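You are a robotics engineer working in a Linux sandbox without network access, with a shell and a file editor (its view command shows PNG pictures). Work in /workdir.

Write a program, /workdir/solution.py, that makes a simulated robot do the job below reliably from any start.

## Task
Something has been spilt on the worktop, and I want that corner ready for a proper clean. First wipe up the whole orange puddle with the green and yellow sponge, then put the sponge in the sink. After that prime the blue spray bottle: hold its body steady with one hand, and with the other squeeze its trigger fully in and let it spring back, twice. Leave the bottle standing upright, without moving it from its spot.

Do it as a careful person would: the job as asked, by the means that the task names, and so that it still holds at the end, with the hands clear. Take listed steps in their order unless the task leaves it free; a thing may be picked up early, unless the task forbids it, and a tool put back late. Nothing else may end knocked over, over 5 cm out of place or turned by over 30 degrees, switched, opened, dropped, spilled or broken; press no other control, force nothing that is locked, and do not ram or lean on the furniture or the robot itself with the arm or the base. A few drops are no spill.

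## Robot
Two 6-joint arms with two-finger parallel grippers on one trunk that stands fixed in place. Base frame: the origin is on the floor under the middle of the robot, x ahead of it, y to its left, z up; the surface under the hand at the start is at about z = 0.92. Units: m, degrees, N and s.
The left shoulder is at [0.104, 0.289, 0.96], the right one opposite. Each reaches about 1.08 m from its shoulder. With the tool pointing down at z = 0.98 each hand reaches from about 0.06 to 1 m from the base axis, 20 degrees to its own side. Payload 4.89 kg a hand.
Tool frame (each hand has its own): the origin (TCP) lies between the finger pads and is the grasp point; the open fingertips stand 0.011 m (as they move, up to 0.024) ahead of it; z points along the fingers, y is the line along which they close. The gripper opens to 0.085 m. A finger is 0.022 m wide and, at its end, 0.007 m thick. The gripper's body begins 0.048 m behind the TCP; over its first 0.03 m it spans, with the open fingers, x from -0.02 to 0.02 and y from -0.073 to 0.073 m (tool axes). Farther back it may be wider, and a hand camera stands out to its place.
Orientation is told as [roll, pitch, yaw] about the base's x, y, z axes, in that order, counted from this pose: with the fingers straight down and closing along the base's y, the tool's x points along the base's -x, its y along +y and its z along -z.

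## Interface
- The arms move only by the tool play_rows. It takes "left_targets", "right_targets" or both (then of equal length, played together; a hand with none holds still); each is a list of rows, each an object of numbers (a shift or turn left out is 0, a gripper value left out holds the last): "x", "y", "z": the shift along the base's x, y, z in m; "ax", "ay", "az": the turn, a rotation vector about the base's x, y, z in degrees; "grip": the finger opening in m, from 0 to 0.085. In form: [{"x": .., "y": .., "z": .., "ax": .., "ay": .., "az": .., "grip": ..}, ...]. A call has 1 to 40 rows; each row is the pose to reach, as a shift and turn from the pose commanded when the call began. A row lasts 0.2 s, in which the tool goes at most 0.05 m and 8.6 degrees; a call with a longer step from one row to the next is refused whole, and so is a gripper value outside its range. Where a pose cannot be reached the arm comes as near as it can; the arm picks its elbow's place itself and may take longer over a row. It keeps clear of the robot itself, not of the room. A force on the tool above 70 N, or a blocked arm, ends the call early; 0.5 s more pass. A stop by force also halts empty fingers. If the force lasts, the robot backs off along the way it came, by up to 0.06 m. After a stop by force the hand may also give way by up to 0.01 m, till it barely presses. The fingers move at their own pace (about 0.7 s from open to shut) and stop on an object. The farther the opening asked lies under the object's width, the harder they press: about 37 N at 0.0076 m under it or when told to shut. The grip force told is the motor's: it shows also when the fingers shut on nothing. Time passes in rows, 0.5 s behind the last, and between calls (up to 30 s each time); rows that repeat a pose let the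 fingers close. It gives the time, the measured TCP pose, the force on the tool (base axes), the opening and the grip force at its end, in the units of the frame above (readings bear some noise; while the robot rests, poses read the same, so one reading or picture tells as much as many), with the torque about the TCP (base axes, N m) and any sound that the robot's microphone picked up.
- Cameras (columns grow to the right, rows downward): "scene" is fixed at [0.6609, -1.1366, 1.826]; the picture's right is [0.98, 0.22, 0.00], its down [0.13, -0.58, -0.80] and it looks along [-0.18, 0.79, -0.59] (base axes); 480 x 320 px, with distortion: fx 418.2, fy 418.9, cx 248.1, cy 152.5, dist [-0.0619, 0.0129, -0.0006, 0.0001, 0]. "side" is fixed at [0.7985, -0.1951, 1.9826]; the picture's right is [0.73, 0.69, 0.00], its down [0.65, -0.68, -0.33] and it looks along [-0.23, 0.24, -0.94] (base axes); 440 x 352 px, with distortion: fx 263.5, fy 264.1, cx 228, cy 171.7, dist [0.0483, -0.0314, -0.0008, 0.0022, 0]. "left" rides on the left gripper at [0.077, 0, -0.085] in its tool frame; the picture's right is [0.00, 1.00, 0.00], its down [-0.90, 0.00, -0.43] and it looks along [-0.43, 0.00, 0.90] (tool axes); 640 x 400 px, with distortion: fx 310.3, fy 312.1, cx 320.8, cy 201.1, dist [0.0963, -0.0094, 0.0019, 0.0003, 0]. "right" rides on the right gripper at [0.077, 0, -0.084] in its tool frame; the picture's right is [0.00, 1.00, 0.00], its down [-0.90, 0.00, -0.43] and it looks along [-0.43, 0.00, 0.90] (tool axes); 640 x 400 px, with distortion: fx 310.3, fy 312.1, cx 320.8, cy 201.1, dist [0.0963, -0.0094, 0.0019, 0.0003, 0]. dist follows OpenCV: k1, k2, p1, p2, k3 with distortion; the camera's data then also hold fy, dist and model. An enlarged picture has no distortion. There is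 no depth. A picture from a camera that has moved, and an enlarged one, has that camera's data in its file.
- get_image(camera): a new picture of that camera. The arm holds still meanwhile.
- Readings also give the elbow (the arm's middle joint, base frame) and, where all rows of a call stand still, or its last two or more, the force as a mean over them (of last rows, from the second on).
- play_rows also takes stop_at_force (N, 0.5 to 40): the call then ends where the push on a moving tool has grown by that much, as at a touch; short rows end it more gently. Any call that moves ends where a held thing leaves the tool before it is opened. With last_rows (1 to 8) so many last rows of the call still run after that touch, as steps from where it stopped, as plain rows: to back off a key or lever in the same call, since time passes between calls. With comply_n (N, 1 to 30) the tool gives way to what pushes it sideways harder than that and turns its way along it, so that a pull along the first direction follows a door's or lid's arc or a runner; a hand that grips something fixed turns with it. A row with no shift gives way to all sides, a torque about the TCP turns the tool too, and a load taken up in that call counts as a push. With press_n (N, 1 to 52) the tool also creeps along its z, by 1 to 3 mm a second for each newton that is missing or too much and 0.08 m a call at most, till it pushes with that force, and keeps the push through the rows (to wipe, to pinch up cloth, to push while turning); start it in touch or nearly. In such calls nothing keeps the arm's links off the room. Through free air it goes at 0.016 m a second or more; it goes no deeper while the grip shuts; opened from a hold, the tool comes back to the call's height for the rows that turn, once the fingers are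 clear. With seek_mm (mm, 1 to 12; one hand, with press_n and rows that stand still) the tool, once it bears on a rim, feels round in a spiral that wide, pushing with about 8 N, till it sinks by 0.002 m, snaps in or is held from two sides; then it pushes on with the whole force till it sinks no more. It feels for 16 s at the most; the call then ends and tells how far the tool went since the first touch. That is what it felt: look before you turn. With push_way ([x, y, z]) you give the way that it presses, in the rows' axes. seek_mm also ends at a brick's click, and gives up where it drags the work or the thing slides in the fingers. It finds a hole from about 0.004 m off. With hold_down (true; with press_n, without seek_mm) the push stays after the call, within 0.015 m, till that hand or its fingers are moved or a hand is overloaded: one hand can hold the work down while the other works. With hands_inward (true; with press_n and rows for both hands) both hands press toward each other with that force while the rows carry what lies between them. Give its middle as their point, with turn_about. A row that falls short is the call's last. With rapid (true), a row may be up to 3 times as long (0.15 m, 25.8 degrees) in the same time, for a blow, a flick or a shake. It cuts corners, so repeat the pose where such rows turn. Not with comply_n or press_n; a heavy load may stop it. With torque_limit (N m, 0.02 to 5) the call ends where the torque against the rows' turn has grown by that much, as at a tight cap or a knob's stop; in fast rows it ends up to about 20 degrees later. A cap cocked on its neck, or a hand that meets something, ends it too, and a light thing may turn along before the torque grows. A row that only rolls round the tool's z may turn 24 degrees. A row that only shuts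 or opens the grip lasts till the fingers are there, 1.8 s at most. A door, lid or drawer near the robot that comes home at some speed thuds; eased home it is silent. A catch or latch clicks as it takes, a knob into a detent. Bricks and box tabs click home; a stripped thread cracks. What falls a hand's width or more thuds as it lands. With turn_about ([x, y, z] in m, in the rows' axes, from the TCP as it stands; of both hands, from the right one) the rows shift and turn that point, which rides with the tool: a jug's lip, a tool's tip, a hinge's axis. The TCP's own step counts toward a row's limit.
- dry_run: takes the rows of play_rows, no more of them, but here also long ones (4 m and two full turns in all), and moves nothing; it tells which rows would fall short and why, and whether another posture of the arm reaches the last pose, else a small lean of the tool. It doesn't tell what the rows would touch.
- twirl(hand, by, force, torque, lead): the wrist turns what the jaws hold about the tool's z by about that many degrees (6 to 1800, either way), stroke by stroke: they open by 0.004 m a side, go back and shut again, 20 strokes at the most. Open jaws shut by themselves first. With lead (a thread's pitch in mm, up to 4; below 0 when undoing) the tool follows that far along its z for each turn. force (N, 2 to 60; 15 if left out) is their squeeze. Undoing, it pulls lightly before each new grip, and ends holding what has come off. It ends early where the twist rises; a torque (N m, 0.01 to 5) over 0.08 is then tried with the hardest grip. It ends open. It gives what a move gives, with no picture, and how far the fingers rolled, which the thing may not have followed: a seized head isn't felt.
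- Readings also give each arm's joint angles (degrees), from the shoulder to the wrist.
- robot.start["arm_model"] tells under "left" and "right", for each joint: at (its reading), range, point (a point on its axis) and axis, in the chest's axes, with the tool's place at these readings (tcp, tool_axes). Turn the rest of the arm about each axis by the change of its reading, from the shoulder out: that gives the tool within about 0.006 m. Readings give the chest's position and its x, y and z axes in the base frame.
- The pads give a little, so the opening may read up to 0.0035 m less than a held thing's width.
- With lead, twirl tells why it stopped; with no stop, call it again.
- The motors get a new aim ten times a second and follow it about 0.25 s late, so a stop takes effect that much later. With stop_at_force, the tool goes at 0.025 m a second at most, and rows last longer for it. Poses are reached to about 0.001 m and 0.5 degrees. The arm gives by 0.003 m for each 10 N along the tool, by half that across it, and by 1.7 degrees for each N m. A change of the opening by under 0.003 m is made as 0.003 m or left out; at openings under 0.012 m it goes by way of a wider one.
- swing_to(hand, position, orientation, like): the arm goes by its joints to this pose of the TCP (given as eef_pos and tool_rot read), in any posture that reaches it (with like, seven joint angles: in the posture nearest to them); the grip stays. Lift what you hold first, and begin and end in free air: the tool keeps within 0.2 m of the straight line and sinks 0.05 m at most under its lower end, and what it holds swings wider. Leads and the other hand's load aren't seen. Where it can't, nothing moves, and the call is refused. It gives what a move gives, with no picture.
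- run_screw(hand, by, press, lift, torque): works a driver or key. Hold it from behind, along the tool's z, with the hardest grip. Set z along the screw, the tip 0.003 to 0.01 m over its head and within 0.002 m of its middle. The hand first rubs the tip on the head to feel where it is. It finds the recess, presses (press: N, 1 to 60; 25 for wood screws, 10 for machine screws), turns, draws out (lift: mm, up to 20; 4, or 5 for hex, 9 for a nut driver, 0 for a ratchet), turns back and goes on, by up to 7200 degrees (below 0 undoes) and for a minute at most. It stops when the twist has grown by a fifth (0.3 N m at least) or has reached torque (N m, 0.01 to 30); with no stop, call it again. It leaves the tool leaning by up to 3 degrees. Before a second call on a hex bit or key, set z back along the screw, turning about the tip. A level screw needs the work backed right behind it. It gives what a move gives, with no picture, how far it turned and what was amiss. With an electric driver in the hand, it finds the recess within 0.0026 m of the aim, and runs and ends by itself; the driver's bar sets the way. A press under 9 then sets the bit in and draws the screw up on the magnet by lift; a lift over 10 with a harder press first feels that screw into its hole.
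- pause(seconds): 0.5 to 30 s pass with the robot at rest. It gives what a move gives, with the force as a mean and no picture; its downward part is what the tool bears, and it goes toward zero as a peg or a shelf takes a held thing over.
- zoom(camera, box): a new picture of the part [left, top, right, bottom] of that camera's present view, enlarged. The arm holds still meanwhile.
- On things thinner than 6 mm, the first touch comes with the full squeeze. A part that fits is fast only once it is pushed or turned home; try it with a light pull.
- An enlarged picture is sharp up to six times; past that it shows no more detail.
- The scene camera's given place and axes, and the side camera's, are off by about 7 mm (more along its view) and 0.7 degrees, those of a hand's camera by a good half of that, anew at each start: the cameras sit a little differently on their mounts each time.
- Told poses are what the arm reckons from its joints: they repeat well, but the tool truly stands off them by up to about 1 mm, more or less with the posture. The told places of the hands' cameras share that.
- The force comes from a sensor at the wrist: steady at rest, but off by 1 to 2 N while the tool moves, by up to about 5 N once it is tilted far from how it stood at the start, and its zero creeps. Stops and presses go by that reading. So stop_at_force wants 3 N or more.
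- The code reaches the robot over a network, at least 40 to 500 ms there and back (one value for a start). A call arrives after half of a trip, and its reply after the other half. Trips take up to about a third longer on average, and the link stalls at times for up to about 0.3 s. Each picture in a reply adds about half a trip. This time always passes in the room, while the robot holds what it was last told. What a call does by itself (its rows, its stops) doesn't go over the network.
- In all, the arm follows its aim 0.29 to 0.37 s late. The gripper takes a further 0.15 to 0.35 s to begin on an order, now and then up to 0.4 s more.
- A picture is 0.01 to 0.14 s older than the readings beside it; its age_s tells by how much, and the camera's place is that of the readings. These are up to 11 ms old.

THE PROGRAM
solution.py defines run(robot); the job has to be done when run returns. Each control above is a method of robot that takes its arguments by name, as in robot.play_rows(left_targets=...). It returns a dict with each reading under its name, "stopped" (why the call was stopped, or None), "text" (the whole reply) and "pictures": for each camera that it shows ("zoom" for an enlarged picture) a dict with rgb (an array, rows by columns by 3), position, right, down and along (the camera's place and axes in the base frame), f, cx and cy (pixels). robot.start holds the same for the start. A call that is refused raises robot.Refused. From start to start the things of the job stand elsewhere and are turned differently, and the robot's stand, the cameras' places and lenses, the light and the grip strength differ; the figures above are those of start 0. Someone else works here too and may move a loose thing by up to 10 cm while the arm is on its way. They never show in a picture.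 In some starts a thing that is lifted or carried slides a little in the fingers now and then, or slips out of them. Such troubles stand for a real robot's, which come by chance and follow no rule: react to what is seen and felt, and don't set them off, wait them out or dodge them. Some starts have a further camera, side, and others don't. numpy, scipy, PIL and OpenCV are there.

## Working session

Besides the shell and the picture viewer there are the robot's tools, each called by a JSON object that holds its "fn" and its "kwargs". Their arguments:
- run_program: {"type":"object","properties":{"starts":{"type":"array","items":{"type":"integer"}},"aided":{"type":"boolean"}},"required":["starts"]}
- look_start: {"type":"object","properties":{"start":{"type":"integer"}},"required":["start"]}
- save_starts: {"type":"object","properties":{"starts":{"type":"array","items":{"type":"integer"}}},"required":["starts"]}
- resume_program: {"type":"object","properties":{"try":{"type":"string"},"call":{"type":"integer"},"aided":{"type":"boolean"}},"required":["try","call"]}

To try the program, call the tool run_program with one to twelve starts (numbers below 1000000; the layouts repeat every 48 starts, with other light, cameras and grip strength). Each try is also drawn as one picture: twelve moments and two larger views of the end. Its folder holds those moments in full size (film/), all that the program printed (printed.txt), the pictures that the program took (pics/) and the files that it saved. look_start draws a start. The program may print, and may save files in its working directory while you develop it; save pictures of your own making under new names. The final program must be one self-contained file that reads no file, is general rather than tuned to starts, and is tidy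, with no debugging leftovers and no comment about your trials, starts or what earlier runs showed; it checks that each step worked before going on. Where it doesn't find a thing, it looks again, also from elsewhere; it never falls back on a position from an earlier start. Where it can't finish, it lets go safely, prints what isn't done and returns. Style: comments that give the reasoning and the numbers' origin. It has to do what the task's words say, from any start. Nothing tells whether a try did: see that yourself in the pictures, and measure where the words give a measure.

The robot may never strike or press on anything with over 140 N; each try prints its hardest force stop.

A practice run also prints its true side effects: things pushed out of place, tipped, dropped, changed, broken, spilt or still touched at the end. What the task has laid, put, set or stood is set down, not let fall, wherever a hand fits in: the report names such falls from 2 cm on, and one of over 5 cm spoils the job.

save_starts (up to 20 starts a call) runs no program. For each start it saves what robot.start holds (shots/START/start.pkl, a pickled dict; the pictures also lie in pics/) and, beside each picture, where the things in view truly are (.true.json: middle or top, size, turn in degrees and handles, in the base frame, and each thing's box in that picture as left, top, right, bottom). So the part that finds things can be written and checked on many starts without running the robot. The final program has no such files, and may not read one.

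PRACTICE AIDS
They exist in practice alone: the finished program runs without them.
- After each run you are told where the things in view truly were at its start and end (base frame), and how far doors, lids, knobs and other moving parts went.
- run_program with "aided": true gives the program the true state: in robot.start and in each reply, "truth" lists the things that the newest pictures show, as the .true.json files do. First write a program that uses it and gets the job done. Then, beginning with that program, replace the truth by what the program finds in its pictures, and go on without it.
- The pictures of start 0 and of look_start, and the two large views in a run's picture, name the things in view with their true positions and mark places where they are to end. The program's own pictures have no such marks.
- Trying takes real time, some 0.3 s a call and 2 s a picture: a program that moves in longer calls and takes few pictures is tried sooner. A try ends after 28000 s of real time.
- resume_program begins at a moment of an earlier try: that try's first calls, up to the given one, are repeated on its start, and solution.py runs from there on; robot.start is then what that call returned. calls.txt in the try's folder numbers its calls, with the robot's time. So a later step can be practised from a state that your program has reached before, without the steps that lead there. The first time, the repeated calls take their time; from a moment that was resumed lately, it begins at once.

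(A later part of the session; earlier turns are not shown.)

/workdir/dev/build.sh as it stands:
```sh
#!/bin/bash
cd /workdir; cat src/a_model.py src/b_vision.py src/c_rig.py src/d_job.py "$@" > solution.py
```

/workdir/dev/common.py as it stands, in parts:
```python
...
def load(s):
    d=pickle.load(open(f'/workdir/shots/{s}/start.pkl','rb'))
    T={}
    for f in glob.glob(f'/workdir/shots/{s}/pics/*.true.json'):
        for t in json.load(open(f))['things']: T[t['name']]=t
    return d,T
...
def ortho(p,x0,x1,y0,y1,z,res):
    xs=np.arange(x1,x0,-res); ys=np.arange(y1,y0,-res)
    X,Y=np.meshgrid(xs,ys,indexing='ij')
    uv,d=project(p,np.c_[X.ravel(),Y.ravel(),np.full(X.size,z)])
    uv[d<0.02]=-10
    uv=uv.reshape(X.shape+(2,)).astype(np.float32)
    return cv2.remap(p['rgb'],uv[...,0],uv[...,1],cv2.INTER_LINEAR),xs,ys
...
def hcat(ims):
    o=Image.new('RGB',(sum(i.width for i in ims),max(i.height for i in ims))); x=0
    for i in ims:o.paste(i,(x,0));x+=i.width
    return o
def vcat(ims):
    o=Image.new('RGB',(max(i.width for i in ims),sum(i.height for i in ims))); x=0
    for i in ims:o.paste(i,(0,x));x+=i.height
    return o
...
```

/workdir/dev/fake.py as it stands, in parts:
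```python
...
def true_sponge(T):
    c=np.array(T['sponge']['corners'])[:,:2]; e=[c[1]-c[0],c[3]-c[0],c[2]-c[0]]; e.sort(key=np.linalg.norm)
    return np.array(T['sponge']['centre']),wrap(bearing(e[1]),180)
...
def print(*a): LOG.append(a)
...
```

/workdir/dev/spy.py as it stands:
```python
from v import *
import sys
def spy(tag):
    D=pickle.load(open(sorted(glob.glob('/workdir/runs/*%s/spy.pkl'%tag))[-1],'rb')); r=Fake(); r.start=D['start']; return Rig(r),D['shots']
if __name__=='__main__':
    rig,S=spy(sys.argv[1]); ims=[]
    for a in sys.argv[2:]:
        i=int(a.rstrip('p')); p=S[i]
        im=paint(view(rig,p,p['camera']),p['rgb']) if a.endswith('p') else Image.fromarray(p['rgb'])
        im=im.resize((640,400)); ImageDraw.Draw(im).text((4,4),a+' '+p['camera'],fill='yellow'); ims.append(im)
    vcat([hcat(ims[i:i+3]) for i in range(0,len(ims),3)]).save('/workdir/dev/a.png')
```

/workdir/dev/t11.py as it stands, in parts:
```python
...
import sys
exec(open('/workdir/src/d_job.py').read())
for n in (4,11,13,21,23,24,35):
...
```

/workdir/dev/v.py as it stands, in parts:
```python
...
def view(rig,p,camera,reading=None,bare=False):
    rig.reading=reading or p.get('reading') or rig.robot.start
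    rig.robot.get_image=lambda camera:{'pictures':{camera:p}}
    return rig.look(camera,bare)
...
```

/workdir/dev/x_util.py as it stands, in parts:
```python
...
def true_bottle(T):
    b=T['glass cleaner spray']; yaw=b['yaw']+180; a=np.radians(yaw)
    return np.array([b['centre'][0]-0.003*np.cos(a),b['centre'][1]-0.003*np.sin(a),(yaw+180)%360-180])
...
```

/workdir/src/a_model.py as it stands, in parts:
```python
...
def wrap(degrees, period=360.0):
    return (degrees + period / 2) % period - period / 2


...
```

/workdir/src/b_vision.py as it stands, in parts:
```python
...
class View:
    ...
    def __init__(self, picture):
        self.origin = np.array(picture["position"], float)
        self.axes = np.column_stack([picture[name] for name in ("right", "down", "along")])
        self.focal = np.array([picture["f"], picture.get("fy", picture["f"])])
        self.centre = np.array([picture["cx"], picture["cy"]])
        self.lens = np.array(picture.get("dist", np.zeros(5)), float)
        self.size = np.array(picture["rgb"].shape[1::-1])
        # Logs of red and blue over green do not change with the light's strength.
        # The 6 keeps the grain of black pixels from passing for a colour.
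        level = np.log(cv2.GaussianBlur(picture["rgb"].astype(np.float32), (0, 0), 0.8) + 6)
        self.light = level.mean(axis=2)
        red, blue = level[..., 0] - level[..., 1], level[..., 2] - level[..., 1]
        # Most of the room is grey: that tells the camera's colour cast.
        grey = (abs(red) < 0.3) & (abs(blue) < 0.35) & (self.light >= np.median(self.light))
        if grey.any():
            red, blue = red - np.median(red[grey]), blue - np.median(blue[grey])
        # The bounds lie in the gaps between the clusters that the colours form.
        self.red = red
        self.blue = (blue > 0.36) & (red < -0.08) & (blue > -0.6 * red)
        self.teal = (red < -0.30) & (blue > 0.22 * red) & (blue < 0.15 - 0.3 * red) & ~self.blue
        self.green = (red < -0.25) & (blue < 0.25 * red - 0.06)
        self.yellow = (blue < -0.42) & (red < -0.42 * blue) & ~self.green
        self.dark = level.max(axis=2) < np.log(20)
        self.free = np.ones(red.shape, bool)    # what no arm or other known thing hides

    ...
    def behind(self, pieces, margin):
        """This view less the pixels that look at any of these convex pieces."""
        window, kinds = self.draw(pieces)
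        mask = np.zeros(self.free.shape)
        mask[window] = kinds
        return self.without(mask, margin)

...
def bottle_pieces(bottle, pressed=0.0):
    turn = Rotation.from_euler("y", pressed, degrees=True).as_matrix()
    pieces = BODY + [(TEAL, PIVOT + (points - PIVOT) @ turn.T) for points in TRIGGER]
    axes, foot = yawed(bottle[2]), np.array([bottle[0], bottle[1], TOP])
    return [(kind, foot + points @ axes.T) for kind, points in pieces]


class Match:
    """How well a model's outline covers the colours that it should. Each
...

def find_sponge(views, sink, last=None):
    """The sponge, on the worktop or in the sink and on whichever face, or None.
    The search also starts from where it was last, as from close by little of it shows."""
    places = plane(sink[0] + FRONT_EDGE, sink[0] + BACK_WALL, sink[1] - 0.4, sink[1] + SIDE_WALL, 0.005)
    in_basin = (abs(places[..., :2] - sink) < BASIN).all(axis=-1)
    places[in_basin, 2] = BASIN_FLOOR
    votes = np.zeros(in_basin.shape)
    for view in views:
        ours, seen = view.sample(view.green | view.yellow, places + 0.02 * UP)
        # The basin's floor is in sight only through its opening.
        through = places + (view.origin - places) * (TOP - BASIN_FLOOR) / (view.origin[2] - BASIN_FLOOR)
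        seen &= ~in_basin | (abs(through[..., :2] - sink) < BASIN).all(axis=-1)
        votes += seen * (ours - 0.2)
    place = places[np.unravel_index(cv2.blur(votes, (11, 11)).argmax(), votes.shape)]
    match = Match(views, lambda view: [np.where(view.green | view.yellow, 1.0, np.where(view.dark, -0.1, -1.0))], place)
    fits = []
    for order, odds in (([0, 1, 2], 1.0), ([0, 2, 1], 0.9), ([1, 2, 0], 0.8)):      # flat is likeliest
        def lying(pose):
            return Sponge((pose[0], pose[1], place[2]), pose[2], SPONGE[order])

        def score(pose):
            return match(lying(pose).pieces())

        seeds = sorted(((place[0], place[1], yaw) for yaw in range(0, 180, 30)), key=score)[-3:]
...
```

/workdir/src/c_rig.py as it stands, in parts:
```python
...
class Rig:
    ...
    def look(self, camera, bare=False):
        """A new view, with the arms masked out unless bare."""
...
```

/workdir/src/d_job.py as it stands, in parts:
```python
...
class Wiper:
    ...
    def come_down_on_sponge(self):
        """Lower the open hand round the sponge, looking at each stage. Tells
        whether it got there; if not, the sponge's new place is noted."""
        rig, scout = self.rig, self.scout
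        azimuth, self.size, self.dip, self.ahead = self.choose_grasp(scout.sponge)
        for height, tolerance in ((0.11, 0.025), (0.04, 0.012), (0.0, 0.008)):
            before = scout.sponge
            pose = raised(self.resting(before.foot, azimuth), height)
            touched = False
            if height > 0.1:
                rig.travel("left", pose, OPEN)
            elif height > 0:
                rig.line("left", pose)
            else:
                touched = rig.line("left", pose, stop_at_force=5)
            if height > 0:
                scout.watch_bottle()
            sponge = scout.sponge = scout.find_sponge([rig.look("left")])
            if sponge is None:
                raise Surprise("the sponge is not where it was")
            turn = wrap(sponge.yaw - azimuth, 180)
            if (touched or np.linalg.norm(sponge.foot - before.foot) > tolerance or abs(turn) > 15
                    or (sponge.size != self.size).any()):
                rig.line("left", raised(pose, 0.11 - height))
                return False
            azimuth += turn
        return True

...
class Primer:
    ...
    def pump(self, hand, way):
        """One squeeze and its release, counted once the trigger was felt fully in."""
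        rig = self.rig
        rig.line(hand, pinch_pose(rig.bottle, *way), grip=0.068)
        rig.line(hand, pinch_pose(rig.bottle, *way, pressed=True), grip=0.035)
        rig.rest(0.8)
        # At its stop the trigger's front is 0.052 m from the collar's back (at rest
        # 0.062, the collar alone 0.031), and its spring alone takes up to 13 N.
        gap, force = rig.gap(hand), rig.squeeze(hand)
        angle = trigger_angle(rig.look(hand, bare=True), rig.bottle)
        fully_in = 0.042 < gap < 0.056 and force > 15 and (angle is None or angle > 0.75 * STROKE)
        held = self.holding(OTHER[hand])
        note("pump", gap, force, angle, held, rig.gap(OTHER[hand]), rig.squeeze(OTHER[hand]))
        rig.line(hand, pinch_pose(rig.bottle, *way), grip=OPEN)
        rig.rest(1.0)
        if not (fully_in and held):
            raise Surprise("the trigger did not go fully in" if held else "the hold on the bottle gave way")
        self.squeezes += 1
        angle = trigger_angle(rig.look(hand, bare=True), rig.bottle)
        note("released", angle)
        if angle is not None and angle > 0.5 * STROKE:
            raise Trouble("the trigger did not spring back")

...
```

```bash
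cd /workdir && python3 - <<'EOF'
def sub(f,a,b,n=1):
    s=open(f).read(); assert s.count(a)>=1,(f,a); open(f,'w').write(s.replace(a,b,n))
B='src/b_vision.py'
sub(B,'''        self.yellow = ''','''        self.pale = (red < -0.17) & ~self.blue      # green under glare
        self.yellow = ''')
sub(B,'''    match = Match(views, lambda view: [np.where(view.green | view.yellow, 1.0, np.where(view.dark, -0.1, -1.0))], place)
''','''    match = Match(views, sponge_table, place)
''')
sub(B,'''def find_sponge(views''','''def sponge_table(view):
    return [np.select([view.green | view.yellow, view.dark, view.pale], [1.0, -0.1, 0.3], -1.0)]


def find_sponge(views''')
D='src/d_job.py'
sub(D,'''            sponge = scout.sponge = scout.find_sponge([rig.look("left")])
            if sponge is None:
''','''            sponge = scout.find_sponge([rig.look("left")])
            if sponge is None and height == 0 and not touched:
                break       # from so close it may not show well; the grip will tell
            scout.sponge = sponge
            if sponge is None:
''')
sub(D,'and force > 15 and','and force > 10 and')
EOF
cd dev; cat > t14.py <<'EOF'
from spy import *
import sys
for f in sorted(glob.glob('/workdir/runs/%s*/spy.pkl'%sys.argv[1])):
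    D=pickle.load(open(f,'rb')); out=[]
    for p in D['shots']:
        T={t['name']:t for t in p['truth'] or []}; r=p['reading']
        if 'sponge' in T and r['left_finger_gap']<0.05 and T['sponge']['centre'][2]>0.95:
            R=Rotation.from_euler('xyz',r['left_tool_rot'],degrees=True).as_matrix()*[-1,1,-1]
            out.append((((np.array(T['sponge']['centre'])-r['left_eef_pos'])@R)*1000).round().astype(int).tolist()+[round(1000*(T['sponge']['top_z']-T['sponge']['centre'][2]))])
    print(f.split('/')[-2],out[:7])
EOF
python3 t14.py 012; python3 t14.py 013; cat > t12.py <<'EOF'
from spy import *
import sys
for f in sorted(glob.glob('/workdir/runs/%s*/spy.pkl'%sys.argv[1])):
    tag=f.split('/')[-2]; rig,S=spy(tag); last=None; out=[]; d,T0=load(int(tag.split('start')[1])%48); sink=np.array(T0['sink']['top'][:2])
    for i,p in enumerate(S[:24]):
        if p['camera']!='left': continue
        T={t['name']:t for t in p['truth']}
        if 'sponge' not in T: continue
        r=p['reading']
        if r['left_finger_gap']<0.08: continue
        c,y=true_sponge(T); v=view(rig,p,'left').behind(bottle_pieces(true_bottle(T0)),2)
        s=find_sponge([v],sink,last); out.append('%.2f:'%r['left_eef_pos'][2]+('None' if s is None else '%d,%d,%d%s'%(*((s.foot-c)[:2]*1000).round(),round(wrap(s.yaw-y,180)),'' if s.size[2]==0.032 else '!')))
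        last=s or last
    print(tag,*out[:8])
EOF
OMP_NUM_THREADS=1 python3 t12.py 012 & OMP_NUM_THREADS=1 python3 t12.py 013 > o.txt; wait; cat o.txt
```

```text
012_start0 [[-1, 0, 24, 19], [-1, 0, 23, 18], [-1, -1, 23, 18], [-1, 0, 24, 19], [-1, 0, 24, 19]]
012_start1 [[0, 0, 24, 18], [0, 0, 24, 18], [0, 0, 24, 18], [-1, 0, 24, 18], [-1, 0, 24, 18]]
012_start14 [[-1, 1, 27, 20], [-1, 0, 27, 19], [-1, 0, 27, 19], [-1, 0, 27, 19], [-1, 1, 27, 19], [-1, 0, 28, 20], [0, 0, 26, 19]]
012_start3 [[-1, 0, 24, 18], [-2, 0, 24, 18], [-2, 0, 24, 19], [-2, 0, 24, 18], [-2, 0, 24, 18]]
012_start4 [[-3, 1, 25, 19], [-4, 0, 25, 18], [-3, 0, 24, 18], [-4, 0, 25, 19], [-4, 0, 25, 19]]
012_start5 [[-2, 0, 24, 18], [-2, 1, 24, 19], [-1, 0, 24, 19], [-2, 1, 24, 18], [-2, 1, 24, 18]]
012_start6 [[-1, 0, 24, 19], [-1, 0, 24, 18], [-1, 0, 24, 19], [-1, 0, 24, 19], [-1, 0, 24, 19]]
012_start7 [[-3, 0, 23, 18], [-2, 0, 24, 19], [-2, 0, 23, 18], [-3, 0, 24, 19], [-3, 0, 24, 19]]
013_start57 [[0, 0, 24, 18], [0, -1, 24, 18], [0, 0, 24, 18], [0, 0, 23, 18], [0, 0, 23, 18]]
013_start58 [[0, 0, 23, 18], [0, 1, 24, 19], [-1, 0, 24, 19], [0, 0, 23, 18], [0, 0, 23, 18]]
013_start59 [[0, 0, 22, 18], [0, -1, 23, 19], [-1, 0, 23, 18], [0, 0, 23, 18], [0, 0, 23, 19]]
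013_start60 [[-2, 0, 26, 19], [-2, 0, 27, 19], [-2, 1, 26, 20], [-2, 0, 27, 20], [-2, 0, 27, 20]]
013_start61 [[-2, 0, 24, 18], [-2, 0, 23, 19], [-2, 0, 24, 19], [-2, 1, 24, 19], [-2, 1, 24, 19]]
013_start63 [[-2, 0, 24, 18], [-2, 1, 25, 19], [-3, 0, 25, 18], [-2, 0, 24, 18], [-2, 0, 24, 18]]
013_start64 [[-1, 0, 24, 18], [-2, 0, 23, 18], [-1, 0, 23, 18], [-2, 0, 24, 18], [-2, 0, 24, 18]]
013_start65 []
013_start66 [[-2, 0, 24, 18], [-2, 1, 24, 19], [-1, 0, 24, 19], [-2, 0, 24, 18], [-2, 0, 25, 19]]
013_start67 [[0, 0, 24, 18], [-1, 0, 24, 19], [-1, 0, 24, 18], [-1, 0, 24, 18], [-1, 0, 24, 18]]
013_start68 [[-3, 0, 23, 18], [-4, 0, 25, 19], [-3, 0, 24, 19], [-3, 0, 24, 18], [-3, 0, 24, 18]]
013_start69 []
012_start0 1.36:0,0,0 1.36:1,1,0 1.06:0,1,0 0.99:0,1,-1 0.95:1,1,0 1.04:2,2,0 1.36:-1,-1,0 1.36:None
012_start1 1.36:2,-2,0 1.36:3,-7,0 1.06:0,0,0 0.99:0,-1,0 0.95:1,1,0 1.04:5,2,0 1.36:1,-6,-1 1.36:None
012_start14 1.36:-2,5,2 1.36:-3,5,-1 1.06:-1,-1,1 0.99:-1,0,1 0.95:-1,0,1
012_start3 1.36:0,-1,0 1.36:2,-3,-1 1.06:1,2,0 0.99:2,0,0 0.95:2,1,-1 1.04:2,3,3 1.36:-1,-2,1 1.36:None
012_start4 1.36:-6,-3,2 1.36:-3,-3,0 1.06:-1,2,1 0.99:-1,2,1 0.95:-1,1,1 1.04:1,1,-1 1.36:-3,-6,-2 1.36:None
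012_start5 1.36:1,1,3 1.36:0,0,2 1.06:0,0,1 0.99:0,0,0 0.95:0,0,1 1.04:2,3,-1 1.36:-1,-2,-1 1.36:None
012_start6 1.36:4,1,1 1.36:4,0,1 1.06:1,-1,0 0.99:1,0,0 0.95:1,1,0 1.04:0,-3,1 1.36:5,-1,-1 1.36:5,-2,1
012_start7 1.36:2,-1,1 1.36:3,-2,1 1.06:2,0,1 0.99:2,0,1 0.95:1,1,1 1.04:-1,1,2 1.36:3,0,2 1.36:None
013_start57 1.36:6,4,-1 1.36:6,6,4 1.06:2,0,1 0.99:2,0,1 0.95:2,0,1 1.04:1,-5,0 1.36:9,7,3 1.36:None
013_start58 1.36:2,-1,-1 1.36:3,1,-1 1.06:2,0,-1 0.99:2,-1,-1 0.95:2,0,-1 1.04:-1,-3,0 1.36:1,-1,0 1.36:2,0,0
013_start59 1.36:1,1,-1 1.36:3,-1,-1 1.06:1,-1,-1 0.99:1,1,-1 0.95:1,1,0 1.04:0,-1,0 1.36:1,-4,1 1.36:None
013_start60 1.36:6,1,2 1.36:7,0,-2 1.06:-1,3,-1 0.99:0,1,1 0.95:0,1,1 1.04:6,5,-1 1.36:8,0,-1 1.36:None
013_start61 1.36:3,-1,-1 1.36:-1,1,3 1.06:0,1,-1 0.99:0,1,0 0.95:0,1,0 1.04:4,0,0 1.36:-2,-6,0 1.36:None
013_start63 1.36:-1,0,-3 1.36:2,-3,0 1.06:0,1,0 0.99:0,1,0 0.95:0,1,0 1.04:4,3,0 1.36:1,-3,0 1.36:None
013_start64 1.36:0,2,-3 1.36:0,3,-1 1.06:1,1,1 0.99:2,0,-1 0.95:1,1,1 1.04:1,2,1 1.36:0,0,-1 1.36:None
013_start65 1.36:1,-1,1 1.36:0,-1,1 1.06:1,3,-2 0.99:1,2,-1 0.95:1,1,0 1.36:1,0,0 1.36:2,0,1 1.06:0,2,0
013_start66 1.36:0,3,0 1.36:-2,2,1 1.06:1,1,1 0.99:-1,2,0 0.95:0,1,1 1.04:0,4,0 1.36:-4,1,-1 1.36:None
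013_start67 1.36:4,-2,2 1.36:5,-4,-1 1.06:1,0,-1 0.99:1,1,0 0.95:1,0,0 1.04:1,0,0 1.36:6,-5,1 1.36:None
013_start68 1.36:-1,0,1 1.36:-3,1,1 1.06:2,3,0 0.99:2,2,0 0.95:1,2,0 1.04:2,2,-3 1.36:-4,0,0 1.36:None
013_start69 1.36:-2,0,1 1.36:1,-1,3 1.06:2,3,3 0.99:1,2,1 0.95:1,1,1 1.36:-1,-2,3 1.36:2,-2,3 1.06:3,3,2
```

```bash
cd /workdir && dev/build.sh dev/x_log.py
```

```text
(no output)
```

{"fn": "run_program", "kwargs": {"starts": [65,69,70,71,72,73,74,75,76,77,78,80]}}

```text
start 65: the program ran to its end; ended at 206 s after 89 calls; force stops 0; side effects: none; picture: runs/014_start65/film.png
truly, at the start (base frame, m): sponge middle [0.446, 0.185, 0.936]; sink top [0.664, -0.252, 0.736], turned -90.0 degrees; glass cleaner spray middle [0.487, 0.054, 1.055], turned -166.0 degrees; glass cleaner spray trigger middle [0.523, 0.063, 1.145], turned to -0.0 degrees (shut 0.0, open 20.0)
truly, at the end (base frame, m): sponge middle [0.663, -0.128, 0.752]; sink top [0.664, -0.252, 0.736], turned -90.0 degrees; glass cleaner spray middle [0.489, 0.054, 1.055], turned -165.0 degrees; glass cleaner spray trigger middle [0.524, 0.063, 1.145], turned to -0.0 degrees (shut 0.0, open 20.0); tap spout middle [0.891, -0.296, 1.143], turned to 0.0 degrees (shut 0.0, open -70.0)
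truly, parts that move: glass cleaner spray trigger turns from 0 (shut) to 20 (open) degrees: -0 at the start, -0 to 20 on the way, -0 at the end; tap spout turns from 0 (shut) to -70 (open) degrees: 0 at the start, 0 to 0 on the way, 0 at the end; cotton bud box lid turns from 0 (shut) to 110 (open) degrees: -0 at the start, -0 to -0 on the way, -0 at the end; deodorant can button slides from 0 (shut) to 3 (open) mm: -0 at the start, -0 to -0 on the way, -0 at the end; air freshener can button slides from 0 (shut) to 3 (open) mm: -0 at the start, -0 to -0 on the way, -0 at the end; hand soap bottle pump slides from 0 (shut) to 13 (open) mm: -0 at the start, -0 to -0 on the way, -0 at the end; tap lever turns from 0 (shut) to 28 (open) degrees: -0 at the start, -0 to -0 on the way, -0 at the end
All done.

start 69: the program ran to its end; ended at 192 s after 92 calls; force stops 0; side effects: none; picture: runs/014_start69/film.png
truly, at the start (base frame, m): sponge middle [0.478, 0.069, 0.936]; sink top [0.614, -0.252, 0.736], turned -90.0 degrees; glass cleaner spray middle [0.396, 0.227, 1.055], turned 47.0 degrees; glass cleaner spray trigger middle [0.371, 0.2, 1.145], turned to -0.0 degrees (shut 0.0, open 20.0); deodorant can button middle [0.844, 0.622, 1.134], slid to -0.0 (shut 0.0, open 0.003)
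truly, at the end (base frame, m): sponge middle [0.575, -0.133, 0.752]; sink top [0.614, -0.252, 0.736], turned -90.0 degrees; glass cleaner spray middle [0.397, 0.226, 1.055], turned 47.0 degrees; glass cleaner spray trigger middle [0.372, 0.2, 1.145], turned to -0.0 degrees (shut 0.0, open 20.0); tap spout middle [0.841, -0.296, 1.143], turned to 0.0 degrees (shut 0.0, open -70.0)
truly, parts that move: glass cleaner spray trigger turns from 0 (shut) to 20 (open) degrees: -0 at the start, -0 to 20 on the way, -0 at the end; deodorant can button slides from 0 (shut) to 3 (open) mm: -0 at the start, -0 to -0 on the way, -0 at the end; tap spout turns from 0 (shut) to -70 (open) degrees: 0 at the start, 0 to 0 on the way, 0 at the end; hand soap bottle pump slides from 0 (shut) to 13 (open) mm: -0 at the start, -0 to -0 on the way, -0 at the end; cotton bud box lid turns from 0 (shut) to 110 (open) degrees: -0 at the start, -0 to -0 on the way, -0 at the end; air freshener can button slides from 0 (shut) to 3 (open) mm: -0 at the start, -0 to -0 on the way, -0 at the end; tap lever turns from 0 (shut) to 28 (open) degrees: -0 at the start, -0 to -0 on the way, -0 at the end; sink cupboard door turns from 0 (shut) to 100 (open) degrees: 0 at the start, 0 to 0 on the way, 0 at the end
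All done.

start 70: the program ran to its end; ended at 188 s after 92 calls; force stops 0; side effects: none; picture: runs/014_start70/film.png
truly, at the start (base frame, m): sponge middle [0.608, 0.123, 0.936]; sink top [0.664, -0.203, 0.736], turned -90.0 degrees; glass cleaner spray middle [0.642, 0.314, 1.055], turned 22.0 degrees; glass cleaner spray trigger middle [0.608, 0.3, 1.145], turned to -0.0 degrees (shut 0.0, open 20.0); deodorant can button middle [0.894, 0.672, 1.134], slid to -0.0 (shut 0.0, open 0.003); cotton bud box lid middle [0.818, 0.738, 0.981], turned to -0.0 degrees (shut 0.0, open 110.0); deodorant can middle [0.894, 0.672, 1.025], turned -40.0 degrees
truly, at the end (base frame, m): sponge middle [0.664, -0.079, 0.752]; sink top [0.664, -0.203, 0.736], turned -90.0 degrees; glass cleaner spray middle [0.641, 0.314, 1.055], turned 22.0 degrees; glass cleaner spray trigger middle [0.607, 0.3, 1.145], turned to -0.0 degrees (shut 0.0, open 20.0); tap spout middle [0.891, -0.246, 1.143], turned to 0.0 degrees (shut 0.0, open -70.0)
truly, parts that move: glass cleaner spray trigger turns from 0 (shut) to 20 (open) degrees: -0 at the start, -0 to 20 on the way, -0 at the end; deodorant can button slides from 0 (shut) to 3 (open) mm: -0 at the start, -0 to -0 on the way, -0 at the end; cotton bud box lid turns from 0 (shut) to 110 (open) degrees: -0 at the start, -0 to -0 on the way, -0 at the end; tap spout turns from 0 (shut) to -70 (open) degrees: 0 at the start, 0 to 0 on the way, 0 at the end; hand soap bottle pump slides from 0 (shut) to 13 (open) mm: -0 at the start, -0 to -0 on the way, -0 at the end; tap lever turns from 0 (shut) to 28 (open) degrees: -0 at the start, -0 to -0 on the way, -0 at the end
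All done.

start 71: the program ran to its end; ended at 215 s after 89 calls; force stops 0; side effects: none; picture: runs/014_start71/film.png
truly, at the start (base frame, m): sponge middle [0.467, 0.098, 0.936]; sink top [0.614, -0.253, 0.736], turned -90.0 degrees; glass cleaner spray middle [0.605, 0.061, 1.055], turned -130.0 degrees; glass cleaner spray trigger middle [0.628, 0.089, 1.145], turned to -0.0 degrees (shut 0.0, open 20.0); tap spout middle [0.841, -0.296, 1.143], turned to 0.0 degrees (shut 0.0, open -70.0); tap lever middle [0.841, -0.229, 1.011], turned to -0.0 degrees (shut 0.0, open 28.0); nail brush middle [0.827, 0.051, 0.966], turned -50.0 degrees; china duck middle [0.82, 0.061, 0.985], turned -50.0 degrees; soap bar middle [0.873, -0.071, 0.937], turned -26.0 degrees; soap saucer middle [0.876, -0.072, 0.929], turned -90.0 degrees; sink plug middle [0.494, -0.233, 0.75], turned -90.0 degrees
truly, at the end (base frame, m): sponge middle [0.61, -0.209, 0.752]; sink top [0.614, -0.253, 0.736], turned -90.0 degrees; glass cleaner spray middle [0.606, 0.062, 1.055], turned -130.0 degrees; glass cleaner spray trigger middle [0.629, 0.09, 1.145], turned to -0.0 degrees (shut 0.0, open 20.0); tap spout middle [0.841, -0.296, 1.143], turned to 0.0 degrees (shut 0.0, open -70.0)
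truly, parts that move: glass cleaner spray trigger turns from 0 (shut) to 20 (open) degrees: -0 at the start, -0 to 20 on the way, -0 at the end; tap spout turns from 0 (shut) to -70 (open) degrees: 0 at the start, 0 to 0 on the way, 0 at the end; tap lever turns from 0 (shut) to 28 (open) degrees: -0 at the start, -0 to -0 on the way, -0 at the end; hand soap bottle pump slides from 0 (shut) to 13 (open) mm: -0 at the start, -0 to -0 on the way, -0 at the end; corner cupboard door turns from 0 (shut) to 88 (open) degrees: 0 at the start, 0 to 0 on the way, 0 at the end; cotton bud box lid turns from 0 (shut) to 110 (open) degrees: -0 at the start, -0 to -0 on the way, -0 at the end; deodorant can button slides from 0 (shut) to 3 (open) mm: -0 at the start, -0 to -0 on the way, -0 at the end; air freshener can button slides from 0 (shut) to 3 (open) mm: -0 at the start, -0 to -0 on the way, -0 at the end
All done.

start 72: the program ran to its end; ended at 194 s after 92 calls; force stops 0; side effects: none; picture: runs/014_start72/film.png
truly, at the start (base frame, m): sponge middle [0.67, 0.099, 0.936]; sink top [0.664, -0.252, 0.736], turned -90.0 degrees; glass cleaner spray middle [0.5, 0.146, 1.055], turned 107.0 degrees; glass cleaner spray trigger middle [0.51, 0.111, 1.145], turned to -0.0 degrees (shut 0.0, open 20.0)
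truly, at the end (base frame, m): sponge middle [0.615, -0.14, 0.752]; sink top [0.664, -0.252, 0.736], turned -90.0 degrees; glass cleaner spray middle [0.5, 0.145, 1.055], turned 106.0 degrees; glass cleaner spray trigger middle [0.51, 0.11, 1.145], turned to -0.0 degrees (shut 0.0, open 20.0); tap spout middle [0.891, -0.296, 1.143], turned to 0.0 degrees (shut 0.0, open -70.0)
truly, parts that move: glass cleaner spray trigger turns from 0 (shut) to 20 (open) degrees: -0 at the start, -0 to 20 on the way, -0 at the end; tap spout turns from 0 (shut) to -70 (open) degrees: 0 at the start, 0 to 0 on the way, 0 at the end; hand soap bottle pump slides from 0 (shut) to 13 (open) mm: -0 at the start, -0 to -0 on the way, -0 at the end; tap lever turns from 0 (shut) to 28 (open) degrees: -0 at the start, -0 to -0 on the way, -0 at the end; cotton bud box lid turns from 0 (shut) to 110 (open) degrees: -0 at the start, -0 to -0 on the way, -0 at the end; deodorant can button slides from 0 (shut) to 3 (open) mm: -0 at the start, -0 to -0 on the way, -0 at the end; air freshener can button slides from 0 (shut) to 3 (open) mm: -0 at the start, -0 to -0 on the way, -0 at the end
All done.

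start 73: the program ran to its end; ended at 188 s after 99 calls; force stops 0; side effects: none; picture: runs/014_start73/film.png
truly, at the start (base frame, m): sponge middle [0.634, 0.094, 0.936]; sink top [0.664, -0.202, 0.736], turned -90.0 degrees; glass cleaner spray middle [0.588, 0.214, 1.055], turned 153.0 degrees; glass cleaner spray trigger middle [0.621, 0.197, 1.145], turned to -0.0 degrees (shut 0.0, open 20.0); deodorant can button middle [0.894, 0.672, 1.134], slid to -0.0 (shut 0.0, open 0.003)
truly, at the end (base frame, m): sponge middle [0.696, -0.075, 0.752]; sink top [0.664, -0.202, 0.736], turned -90.0 degrees; glass cleaner spray middle [0.589, 0.213, 1.055], turned 154.0 degrees; glass cleaner spray trigger middle [0.622, 0.197, 1.145], turned to -0.0 degrees (shut 0.0, open 20.0); tap spout middle [0.891, -0.246, 1.143], turned to 0.0 degrees (shut 0.0, open -70.0)
truly, parts that move: glass cleaner spray trigger turns from 0 (shut) to 20 (open) degrees: -0 at the start, -0 to 20 on the way, -0 at the end; deodorant can button slides from 0 (shut) to 3 (open) mm: -0 at the start, -0 to -0 on the way, -0 at the end; tap spout turns from 0 (shut) to -70 (open) degrees: 0 at the start, 0 to 0 on the way, 0 at the end; hand soap bottle pump slides from 0 (shut) to 13 (open) mm: -0 at the start, -0 to -0 on the way, -0 at the end; tap lever turns from 0 (shut) to 28 (open) degrees: -0 at the start, -0 to -0 on the way, -0 at the end; cotton bud box lid turns from 0 (shut) to 110 (open) degrees: -0 at the start, -0 to -0 on the way, -0 at the end; corner cupboard door turns from 0 (shut) to 88 (open) degrees: 0 at the start, 0 to 0 on the way, 0 at the end; sink cupboard door turns from 0 (shut) to 100 (open) degrees: 0 at the start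, 0 to 0 on the way, 0 at the end
Looking again: the left hand has no free way to [0.54 0.51 1.01].
All done.

start 74: the program ran to its end; ended at 197 s after 87 calls; force stops 0; side effects: none; picture: runs/014_start74/film.png
truly, at the start (base frame, m): sponge middle [0.362, 0.137, 0.936]; sink top [0.564, -0.253, 0.736], turned -90.0 degrees; glass cleaner spray middle [0.548, 0.192, 1.055], turned 59.0 degrees; glass cleaner spray trigger middle [0.529, 0.16, 1.145], turned to -0.0 degrees (shut 0.0, open 20.0); china duck middle [0.77, 0.061, 0.985], turned -50.0 degrees
truly, at the end (base frame, m): sponge middle [0.563, -0.136, 0.752]; sink top [0.564, -0.253, 0.736], turned -90.0 degrees; glass cleaner spray middle [0.549, 0.19, 1.055], turned 59.0 degrees; glass cleaner spray trigger middle [0.53, 0.159, 1.145], turned to -0.0 degrees (shut 0.0, open 20.0); tap spout middle [0.791, -0.296, 1.143], turned to 0.0 degrees (shut 0.0, open -70.0)
truly, parts that move: glass cleaner spray trigger turns from 0 (shut) to 20 (open) degrees: -0 at the start, -0 to 20 on the way, -0 at the end; tap spout turns from 0 (shut) to -70 (open) degrees: 0 at the start, 0 to 0 on the way, 0 at the end; cotton bud box lid turns from 0 (shut) to 110 (open) degrees: -0 at the start, -0 to -0 on the way, -0 at the end; deodorant can button slides from 0 (shut) to 3 (open) mm: -0 at the start, -0 to -0 on the way, -0 at the end; air freshener can button slides from 0 (shut) to 3 (open) mm: -0 at the start, -0 to -0 on the way, -0 at the end; tap lever turns from 0 (shut) to 28 (open) degrees: -0 at the start, -0 to -0 on the way, -0 at the end; hand soap bottle pump slides from 0 (shut) to 13 (open) mm: -0 at the start, -0 to -0 on the way, -0 at the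 end; sink cupboard door turns from 0 (shut) to 100 (open) degrees: 0 at the start, 0 to 0 on the way, 0 at the end
All done.

start 75: the program ran to its end; ended at 198 s after 87 calls; force stops 0; side effects: none; picture: runs/014_start75/film.png
truly, at the start (base frame, m): sponge middle [0.59, 0.098, 0.936]; sink top [0.564, -0.203, 0.736], turned -90.0 degrees; glass cleaner spray middle [0.674, 0.34, 1.055], turned -158.0 degrees; glass cleaner spray trigger middle [0.708, 0.354, 1.145], turned to -0.0 degrees (shut 0.0, open 20.0); china duck middle [0.77, 0.111, 0.985], turned -50.0 degrees; nail brush middle [0.777, 0.101, 0.966], turned -50.0 degrees; deodorant can button middle [0.794, 0.672, 1.134], slid to -0.0 (shut 0.0, open 0.003); cotton bud box lid middle [0.718, 0.738, 0.981], turned to -0.0 degrees (shut 0.0, open 110.0); tap lever middle [0.791, -0.179, 1.011], turned to -0.0 degrees (shut 0.0, open 28.0); deodorant can middle [0.794, 0.672, 1.025], turned -40.0 degrees; tap spout middle [0.791, -0.246, 1.143], turned to 0.0 degrees (shut 0.0, open -70.0); hand soap bottle pump middle [0.852, 0.173, 1.084], slid to -0.0 (shut 0.0, open 0.013); cotton bud box middle [0.718, 0.738, 0.948], turned -86.0 degrees; soap bar middle [0.823, -0.021, 0.937], turned -26.0 degrees; soap saucer middle [0.826, -0.022, 0.929], turned -90.0 degrees
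truly, at the end (base frame, m): sponge middle [0.564, -0.087, 0.752]; sink top [0.564, -0.203, 0.736], turned -90.0 degrees; glass cleaner spray middle [0.676, 0.34, 1.055], turned -158.0 degrees; glass cleaner spray trigger middle [0.71, 0.354, 1.145], turned to -0.0 degrees (shut 0.0, open 20.0); tap spout middle [0.791, -0.246, 1.143], turned to 0.0 degrees (shut 0.0, open -70.0)
truly, parts that move: glass cleaner spray trigger turns from 0 (shut) to 20 (open) degrees: -0 at the start, -0 to 20 on the way, -0 at the end; deodorant can button slides from 0 (shut) to 3 (open) mm: -0 at the start, -0 to -0 on the way, -0 at the end; cotton bud box lid turns from 0 (shut) to 110 (open) degrees: -0 at the start, -0 to -0 on the way, -0 at the end; tap lever turns from 0 (shut) to 28 (open) degrees: -0 at the start, -0 to -0 on the way, -0 at the end; tap spout turns from 0 (shut) to -70 (open) degrees: 0 at the start, 0 to 0 on the way, 0 at the end; hand soap bottle pump slides from 0 (shut) to 13 (open) mm: -0 at the start, -0 to -0 on the way, -0 at the end; air freshener can button slides from 0 (shut) to 3 (open) mm: -0 at the start, -0 to -0 on the way, -0 at the end
All done.

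start 76: the program ran to its end; ended at 186 s after 87 calls; force stops 0; side effects: none; picture: runs/014_start76/film.png
truly, at the start (base frame, m): sponge middle [0.457, 0.16, 0.936]; sink top [0.614, -0.153, 0.736], turned -90.0 degrees; glass cleaner spray middle [0.674, 0.4, 1.055], turned -131.0 degrees; glass cleaner spray trigger middle [0.698, 0.427, 1.145], turned to -0.0 degrees (shut 0.0, open 20.0); deodorant can button middle [0.844, 0.722, 1.134], slid to -0.0 (shut 0.0, open 0.003); deodorant can middle [0.844, 0.722, 1.025], turned -40.0 degrees; cotton bud box lid middle [0.768, 0.788, 0.981], turned to -0.0 degrees (shut 0.0, open 110.0)
truly, at the end (base frame, m): sponge middle [0.607, -0.078, 0.752]; sink top [0.614, -0.153, 0.736], turned -90.0 degrees; glass cleaner spray middle [0.675, 0.4, 1.055], turned -131.0 degrees; glass cleaner spray trigger middle [0.7, 0.428, 1.145], turned to -0.0 degrees (shut 0.0, open 20.0); tap spout middle [0.841, -0.196, 1.143], turned to 0.0 degrees (shut 0.0, open -70.0)
truly, parts that move: glass cleaner spray trigger turns from 0 (shut) to 20 (open) degrees: -0 at the start, -0 to 20 on the way, -0 at the end; deodorant can button slides from 0 (shut) to 3 (open) mm: -0 at the start, -0 to -0 on the way, -0 at the end; cotton bud box lid turns from 0 (shut) to 110 (open) degrees: -0 at the start, -0 to -0 on the way, -0 at the end; tap spout turns from 0 (shut) to -70 (open) degrees: 0 at the start, 0 to 0 on the way, 0 at the end; air freshener can button slides from 0 (shut) to 3 (open) mm: -0 at the start, -0 to -0 on the way, -0 at the end; tap lever turns from 0 (shut) to 28 (open) degrees: -0 at the start, -0 to -0 on the way, -0 at the end; hand soap bottle pump slides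 from 0 (shut) to 13 (open) mm: -0 at the start, -0 to -0 on the way, -0 at the end
All done.

start 77: the program ran to its end; ended at 193 s after 87 calls; force stops 0; side effects: none; picture: runs/014_start77/film.png
truly, at the start (base frame, m): sponge middle [0.439, 0.24, 0.936]; sink top [0.664, -0.253, 0.736], turned -90.0 degrees; glass cleaner spray middle [0.632, 0.264, 1.055], turned 117.0 degrees; glass cleaner spray trigger middle [0.649, 0.231, 1.145], turned to -0.0 degrees (shut 0.0, open 20.0); deodorant can button middle [0.894, 0.622, 1.134], slid to -0.0 (shut 0.0, open 0.003); cotton bud box lid middle [0.818, 0.688, 0.981], turned to -0.0 degrees (shut 0.0, open 110.0); china duck middle [0.87, 0.061, 0.985], turned -50.0 degrees
truly, at the end (base frame, m): sponge middle [0.659, -0.174, 0.752]; sink top [0.664, -0.253, 0.736], turned -90.0 degrees; glass cleaner spray middle [0.633, 0.263, 1.055], turned 117.0 degrees; glass cleaner spray trigger middle [0.65, 0.231, 1.145], turned to -0.0 degrees (shut 0.0, open 20.0); tap spout middle [0.891, -0.296, 1.143], turned to 0.0 degrees (shut 0.0, open -70.0)
truly, parts that move: glass cleaner spray trigger turns from 0 (shut) to 20 (open) degrees: -0 at the start, -0 to 20 on the way, -0 at the end; deodorant can button slides from 0 (shut) to 3 (open) mm: -0 at the start, -0 to -0 on the way, -0 at the end; cotton bud box lid turns from 0 (shut) to 110 (open) degrees: -0 at the start, -0 to -0 on the way, -0 at the end; tap spout turns from 0 (shut) to -70 (open) degrees: 0 at the start, 0 to 0 on the way, 0 at the end; corner cupboard door turns from 0 (shut) to 88 (open) degrees: 0 at the start, 0 to 0 on the way, 0 at the end; air freshener can button slides from 0 (shut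) to 3 (open) mm: -0 at the start, -0 to -0 on the way, -0 at the end; tap lever turns from 0 (shut) to 28 (open) degrees: -0 at the start, -0 to -0 on the way, -0 at the end; hand soap bottle pump slides from 0 (shut) to 13 (open) mm: -0 at the start, -0 to -0 on the way, -0 at the end
All done.

start 78: the program ran to its end; ended at 195 s after 95 calls; force stops 0; side effects: none; picture: runs/014_start78/film.png
truly, at the start (base frame, m): sponge middle [0.533, 0.201, 0.936]; sink top [0.614, -0.152, 0.736], turned -90.0 degrees; glass cleaner spray middle [0.414, 0.349, 1.055], turned 47.0 degrees; glass cleaner spray trigger middle [0.389, 0.322, 1.145], turned to -0.0 degrees (shut 0.0, open 20.0); tap spout middle [0.841, -0.196, 1.143], turned to 0.0 degrees (shut 0.0, open -70.0); tap lever middle [0.841, -0.129, 1.011], turned to -0.0 degrees (shut 0.0, open 28.0); tall beaker middle [0.844, -0.5, 0.985], turned -88.0 degrees; sink plug middle [0.494, -0.133, 0.75], turned -90.0 degrees
truly, at the end (base frame, m): sponge middle [0.653, -0.034, 0.752]; sink top [0.614, -0.152, 0.736], turned -90.0 degrees; glass cleaner spray middle [0.414, 0.349, 1.055], turned 47.0 degrees; glass cleaner spray trigger middle [0.389, 0.322, 1.145], turned to -0.0 degrees (shut 0.0, open 20.0); tap spout middle [0.841, -0.196, 1.143], turned to 0.0 degrees (shut 0.0, open -70.0)
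truly, parts that move: glass cleaner spray trigger turns from 0 (shut) to 20 (open) degrees: -0 at the start, -0 to 20 on the way, -0 at the end; tap spout turns from 0 (shut) to -70 (open) degrees: 0 at the start, 0 to 0 on the way, 0 at the end; tap lever turns from 0 (shut) to 28 (open) degrees: -0 at the start, -0 to -0 on the way, -0 at the end; hand soap bottle pump slides from 0 (shut) to 13 (open) mm: -0 at the start, -0 to -0 on the way, -0 at the end; cotton bud box lid turns from 0 (shut) to 110 (open) degrees: -0 at the start, -0 to -0 on the way, -0 at the end; deodorant can button slides from 0 (shut) to 3 (open) mm: -0 at the start, -0 to -0 on the way, -0 at the end; air freshener can button slides from 0 (shut) to 3 (open) mm: -0 at the start, -0 to -0 on the way, -0 at the end
All done.

start 80: the program ran to its end; ended at 182 s after 88 calls; force stops 0; side effects: none; picture: runs/014_start80/film.png
truly, at the start (base frame, m): sponge middle [0.373, 0.147, 0.936]; sink top [0.614, -0.203, 0.736], turned -90.0 degrees; glass cleaner spray middle [0.501, 0.261, 1.055], turned 65.0 degrees; glass cleaner spray trigger middle [0.485, 0.227, 1.145], turned to -0.0 degrees (shut 0.0, open 20.0); china duck middle [0.82, 0.111, 0.985], turned -50.0 degrees; nail brush middle [0.827, 0.101, 0.966], turned -50.0 degrees; tap lever middle [0.841, -0.179, 1.011], turned to -0.0 degrees (shut 0.0, open 28.0); sink plug middle [0.494, -0.183, 0.75], turned -90.0 degrees; tap spout middle [0.841, -0.246, 1.143], turned to 0.0 degrees (shut 0.0, open -70.0); soap bar middle [0.873, -0.021, 0.937], turned -26.0 degrees; soap saucer middle [0.876, -0.022, 0.929], turned -90.0 degrees
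truly, at the end (base frame, m): sponge middle [0.612, -0.081, 0.752]; sink top [0.614, -0.203, 0.736], turned -90.0 degrees; glass cleaner spray middle [0.498, 0.26, 1.055], turned 65.0 degrees; glass cleaner spray trigger middle [0.483, 0.227, 1.145], turned to -0.0 degrees (shut 0.0, open 20.0); tap spout middle [0.841, -0.246, 1.143], turned to 0.0 degrees (shut 0.0, open -70.0)
truly, parts that move: glass cleaner spray trigger turns from 0 (shut) to 20 (open) degrees: -0 at the start, -0 to 20 on the way, -0 at the end; tap lever turns from 0 (shut) to 28 (open) degrees: -0 at the start, -0 to -0 on the way, -0 at the end; tap spout turns from 0 (shut) to -70 (open) degrees: 0 at the start, 0 to 0 on the way, 0 at the end; cotton bud box lid turns from 0 (shut) to 110 (open) degrees: -0 at the start, -0 to -0 on the way, -0 at the end; deodorant can button slides from 0 (shut) to 3 (open) mm: -0 at the start, -0 to -0 on the way, -0 at the end; corner cupboard door turns from 0 (shut) to 88 (open) degrees: 0 at the start, 0 to 0 on the way, 0 at the end; hand soap bottle pump slides from 0 (shut) to 13 (open) mm: -0 at the start, -0 to -0 on the way, -0 at the end; sink cupboard door turns from 0 (shut) to 100 (open) degrees: 0 at the start, 0 to 0 on the way, 0 at the end
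All done.
```

```bash
cd /workdir/dev && cat > t15.py <<'EOF'
from spy import *
import sys
ims=[]
for tag in sys.argv[1:]:
    rig,S=spy(tag); d,T0=load(int(tag.split('start')[1])%48); sink=np.array(T0['sink']['top'][:2]); c=sink+(-0.161,0.634)
    H=[p for p in S if p['camera']=='left' and p['reading']['left_eef_pos'][2]>1.33 and p['reading']['left_eef_pos'][1]>sink[1]+0.6]
    col=[]
    for p in (H[0],H[-1]):
        a=ortho(p,c[0]-0.09,c[0]+0.09,c[1]-0.09,c[1]+0.09,0.92,0.001)[0][:180,:180]; col.append(Image.fromarray((255*(a/255.)**0.7).astype(np.uint8)))
    l=np.log(cv2.GaussianBlur(a.astype(np.float32),(0,0),1.5)+6); r=l[...,0]-l[...,1]; r-=np.median(r)
    col.append(Image.fromarray(np.clip(128+r*640,0,255).astype(np.uint8)).convert('RGB')); ImageDraw.Draw(col[0]).text((2,2),tag,fill='yellow'); ims.append(vcat(col))
vcat([hcat(ims[i:i+8]) for i in range(0,len(ims),8)]).save('a.png')
EOF
python3 t15.py 012_start14 012_start0 012_start6 012_start4 013_start59 013_start61 013_start60 013_start68 014_start{65,69,70,71,72,73,78,80}
```

```text
(no output)
```

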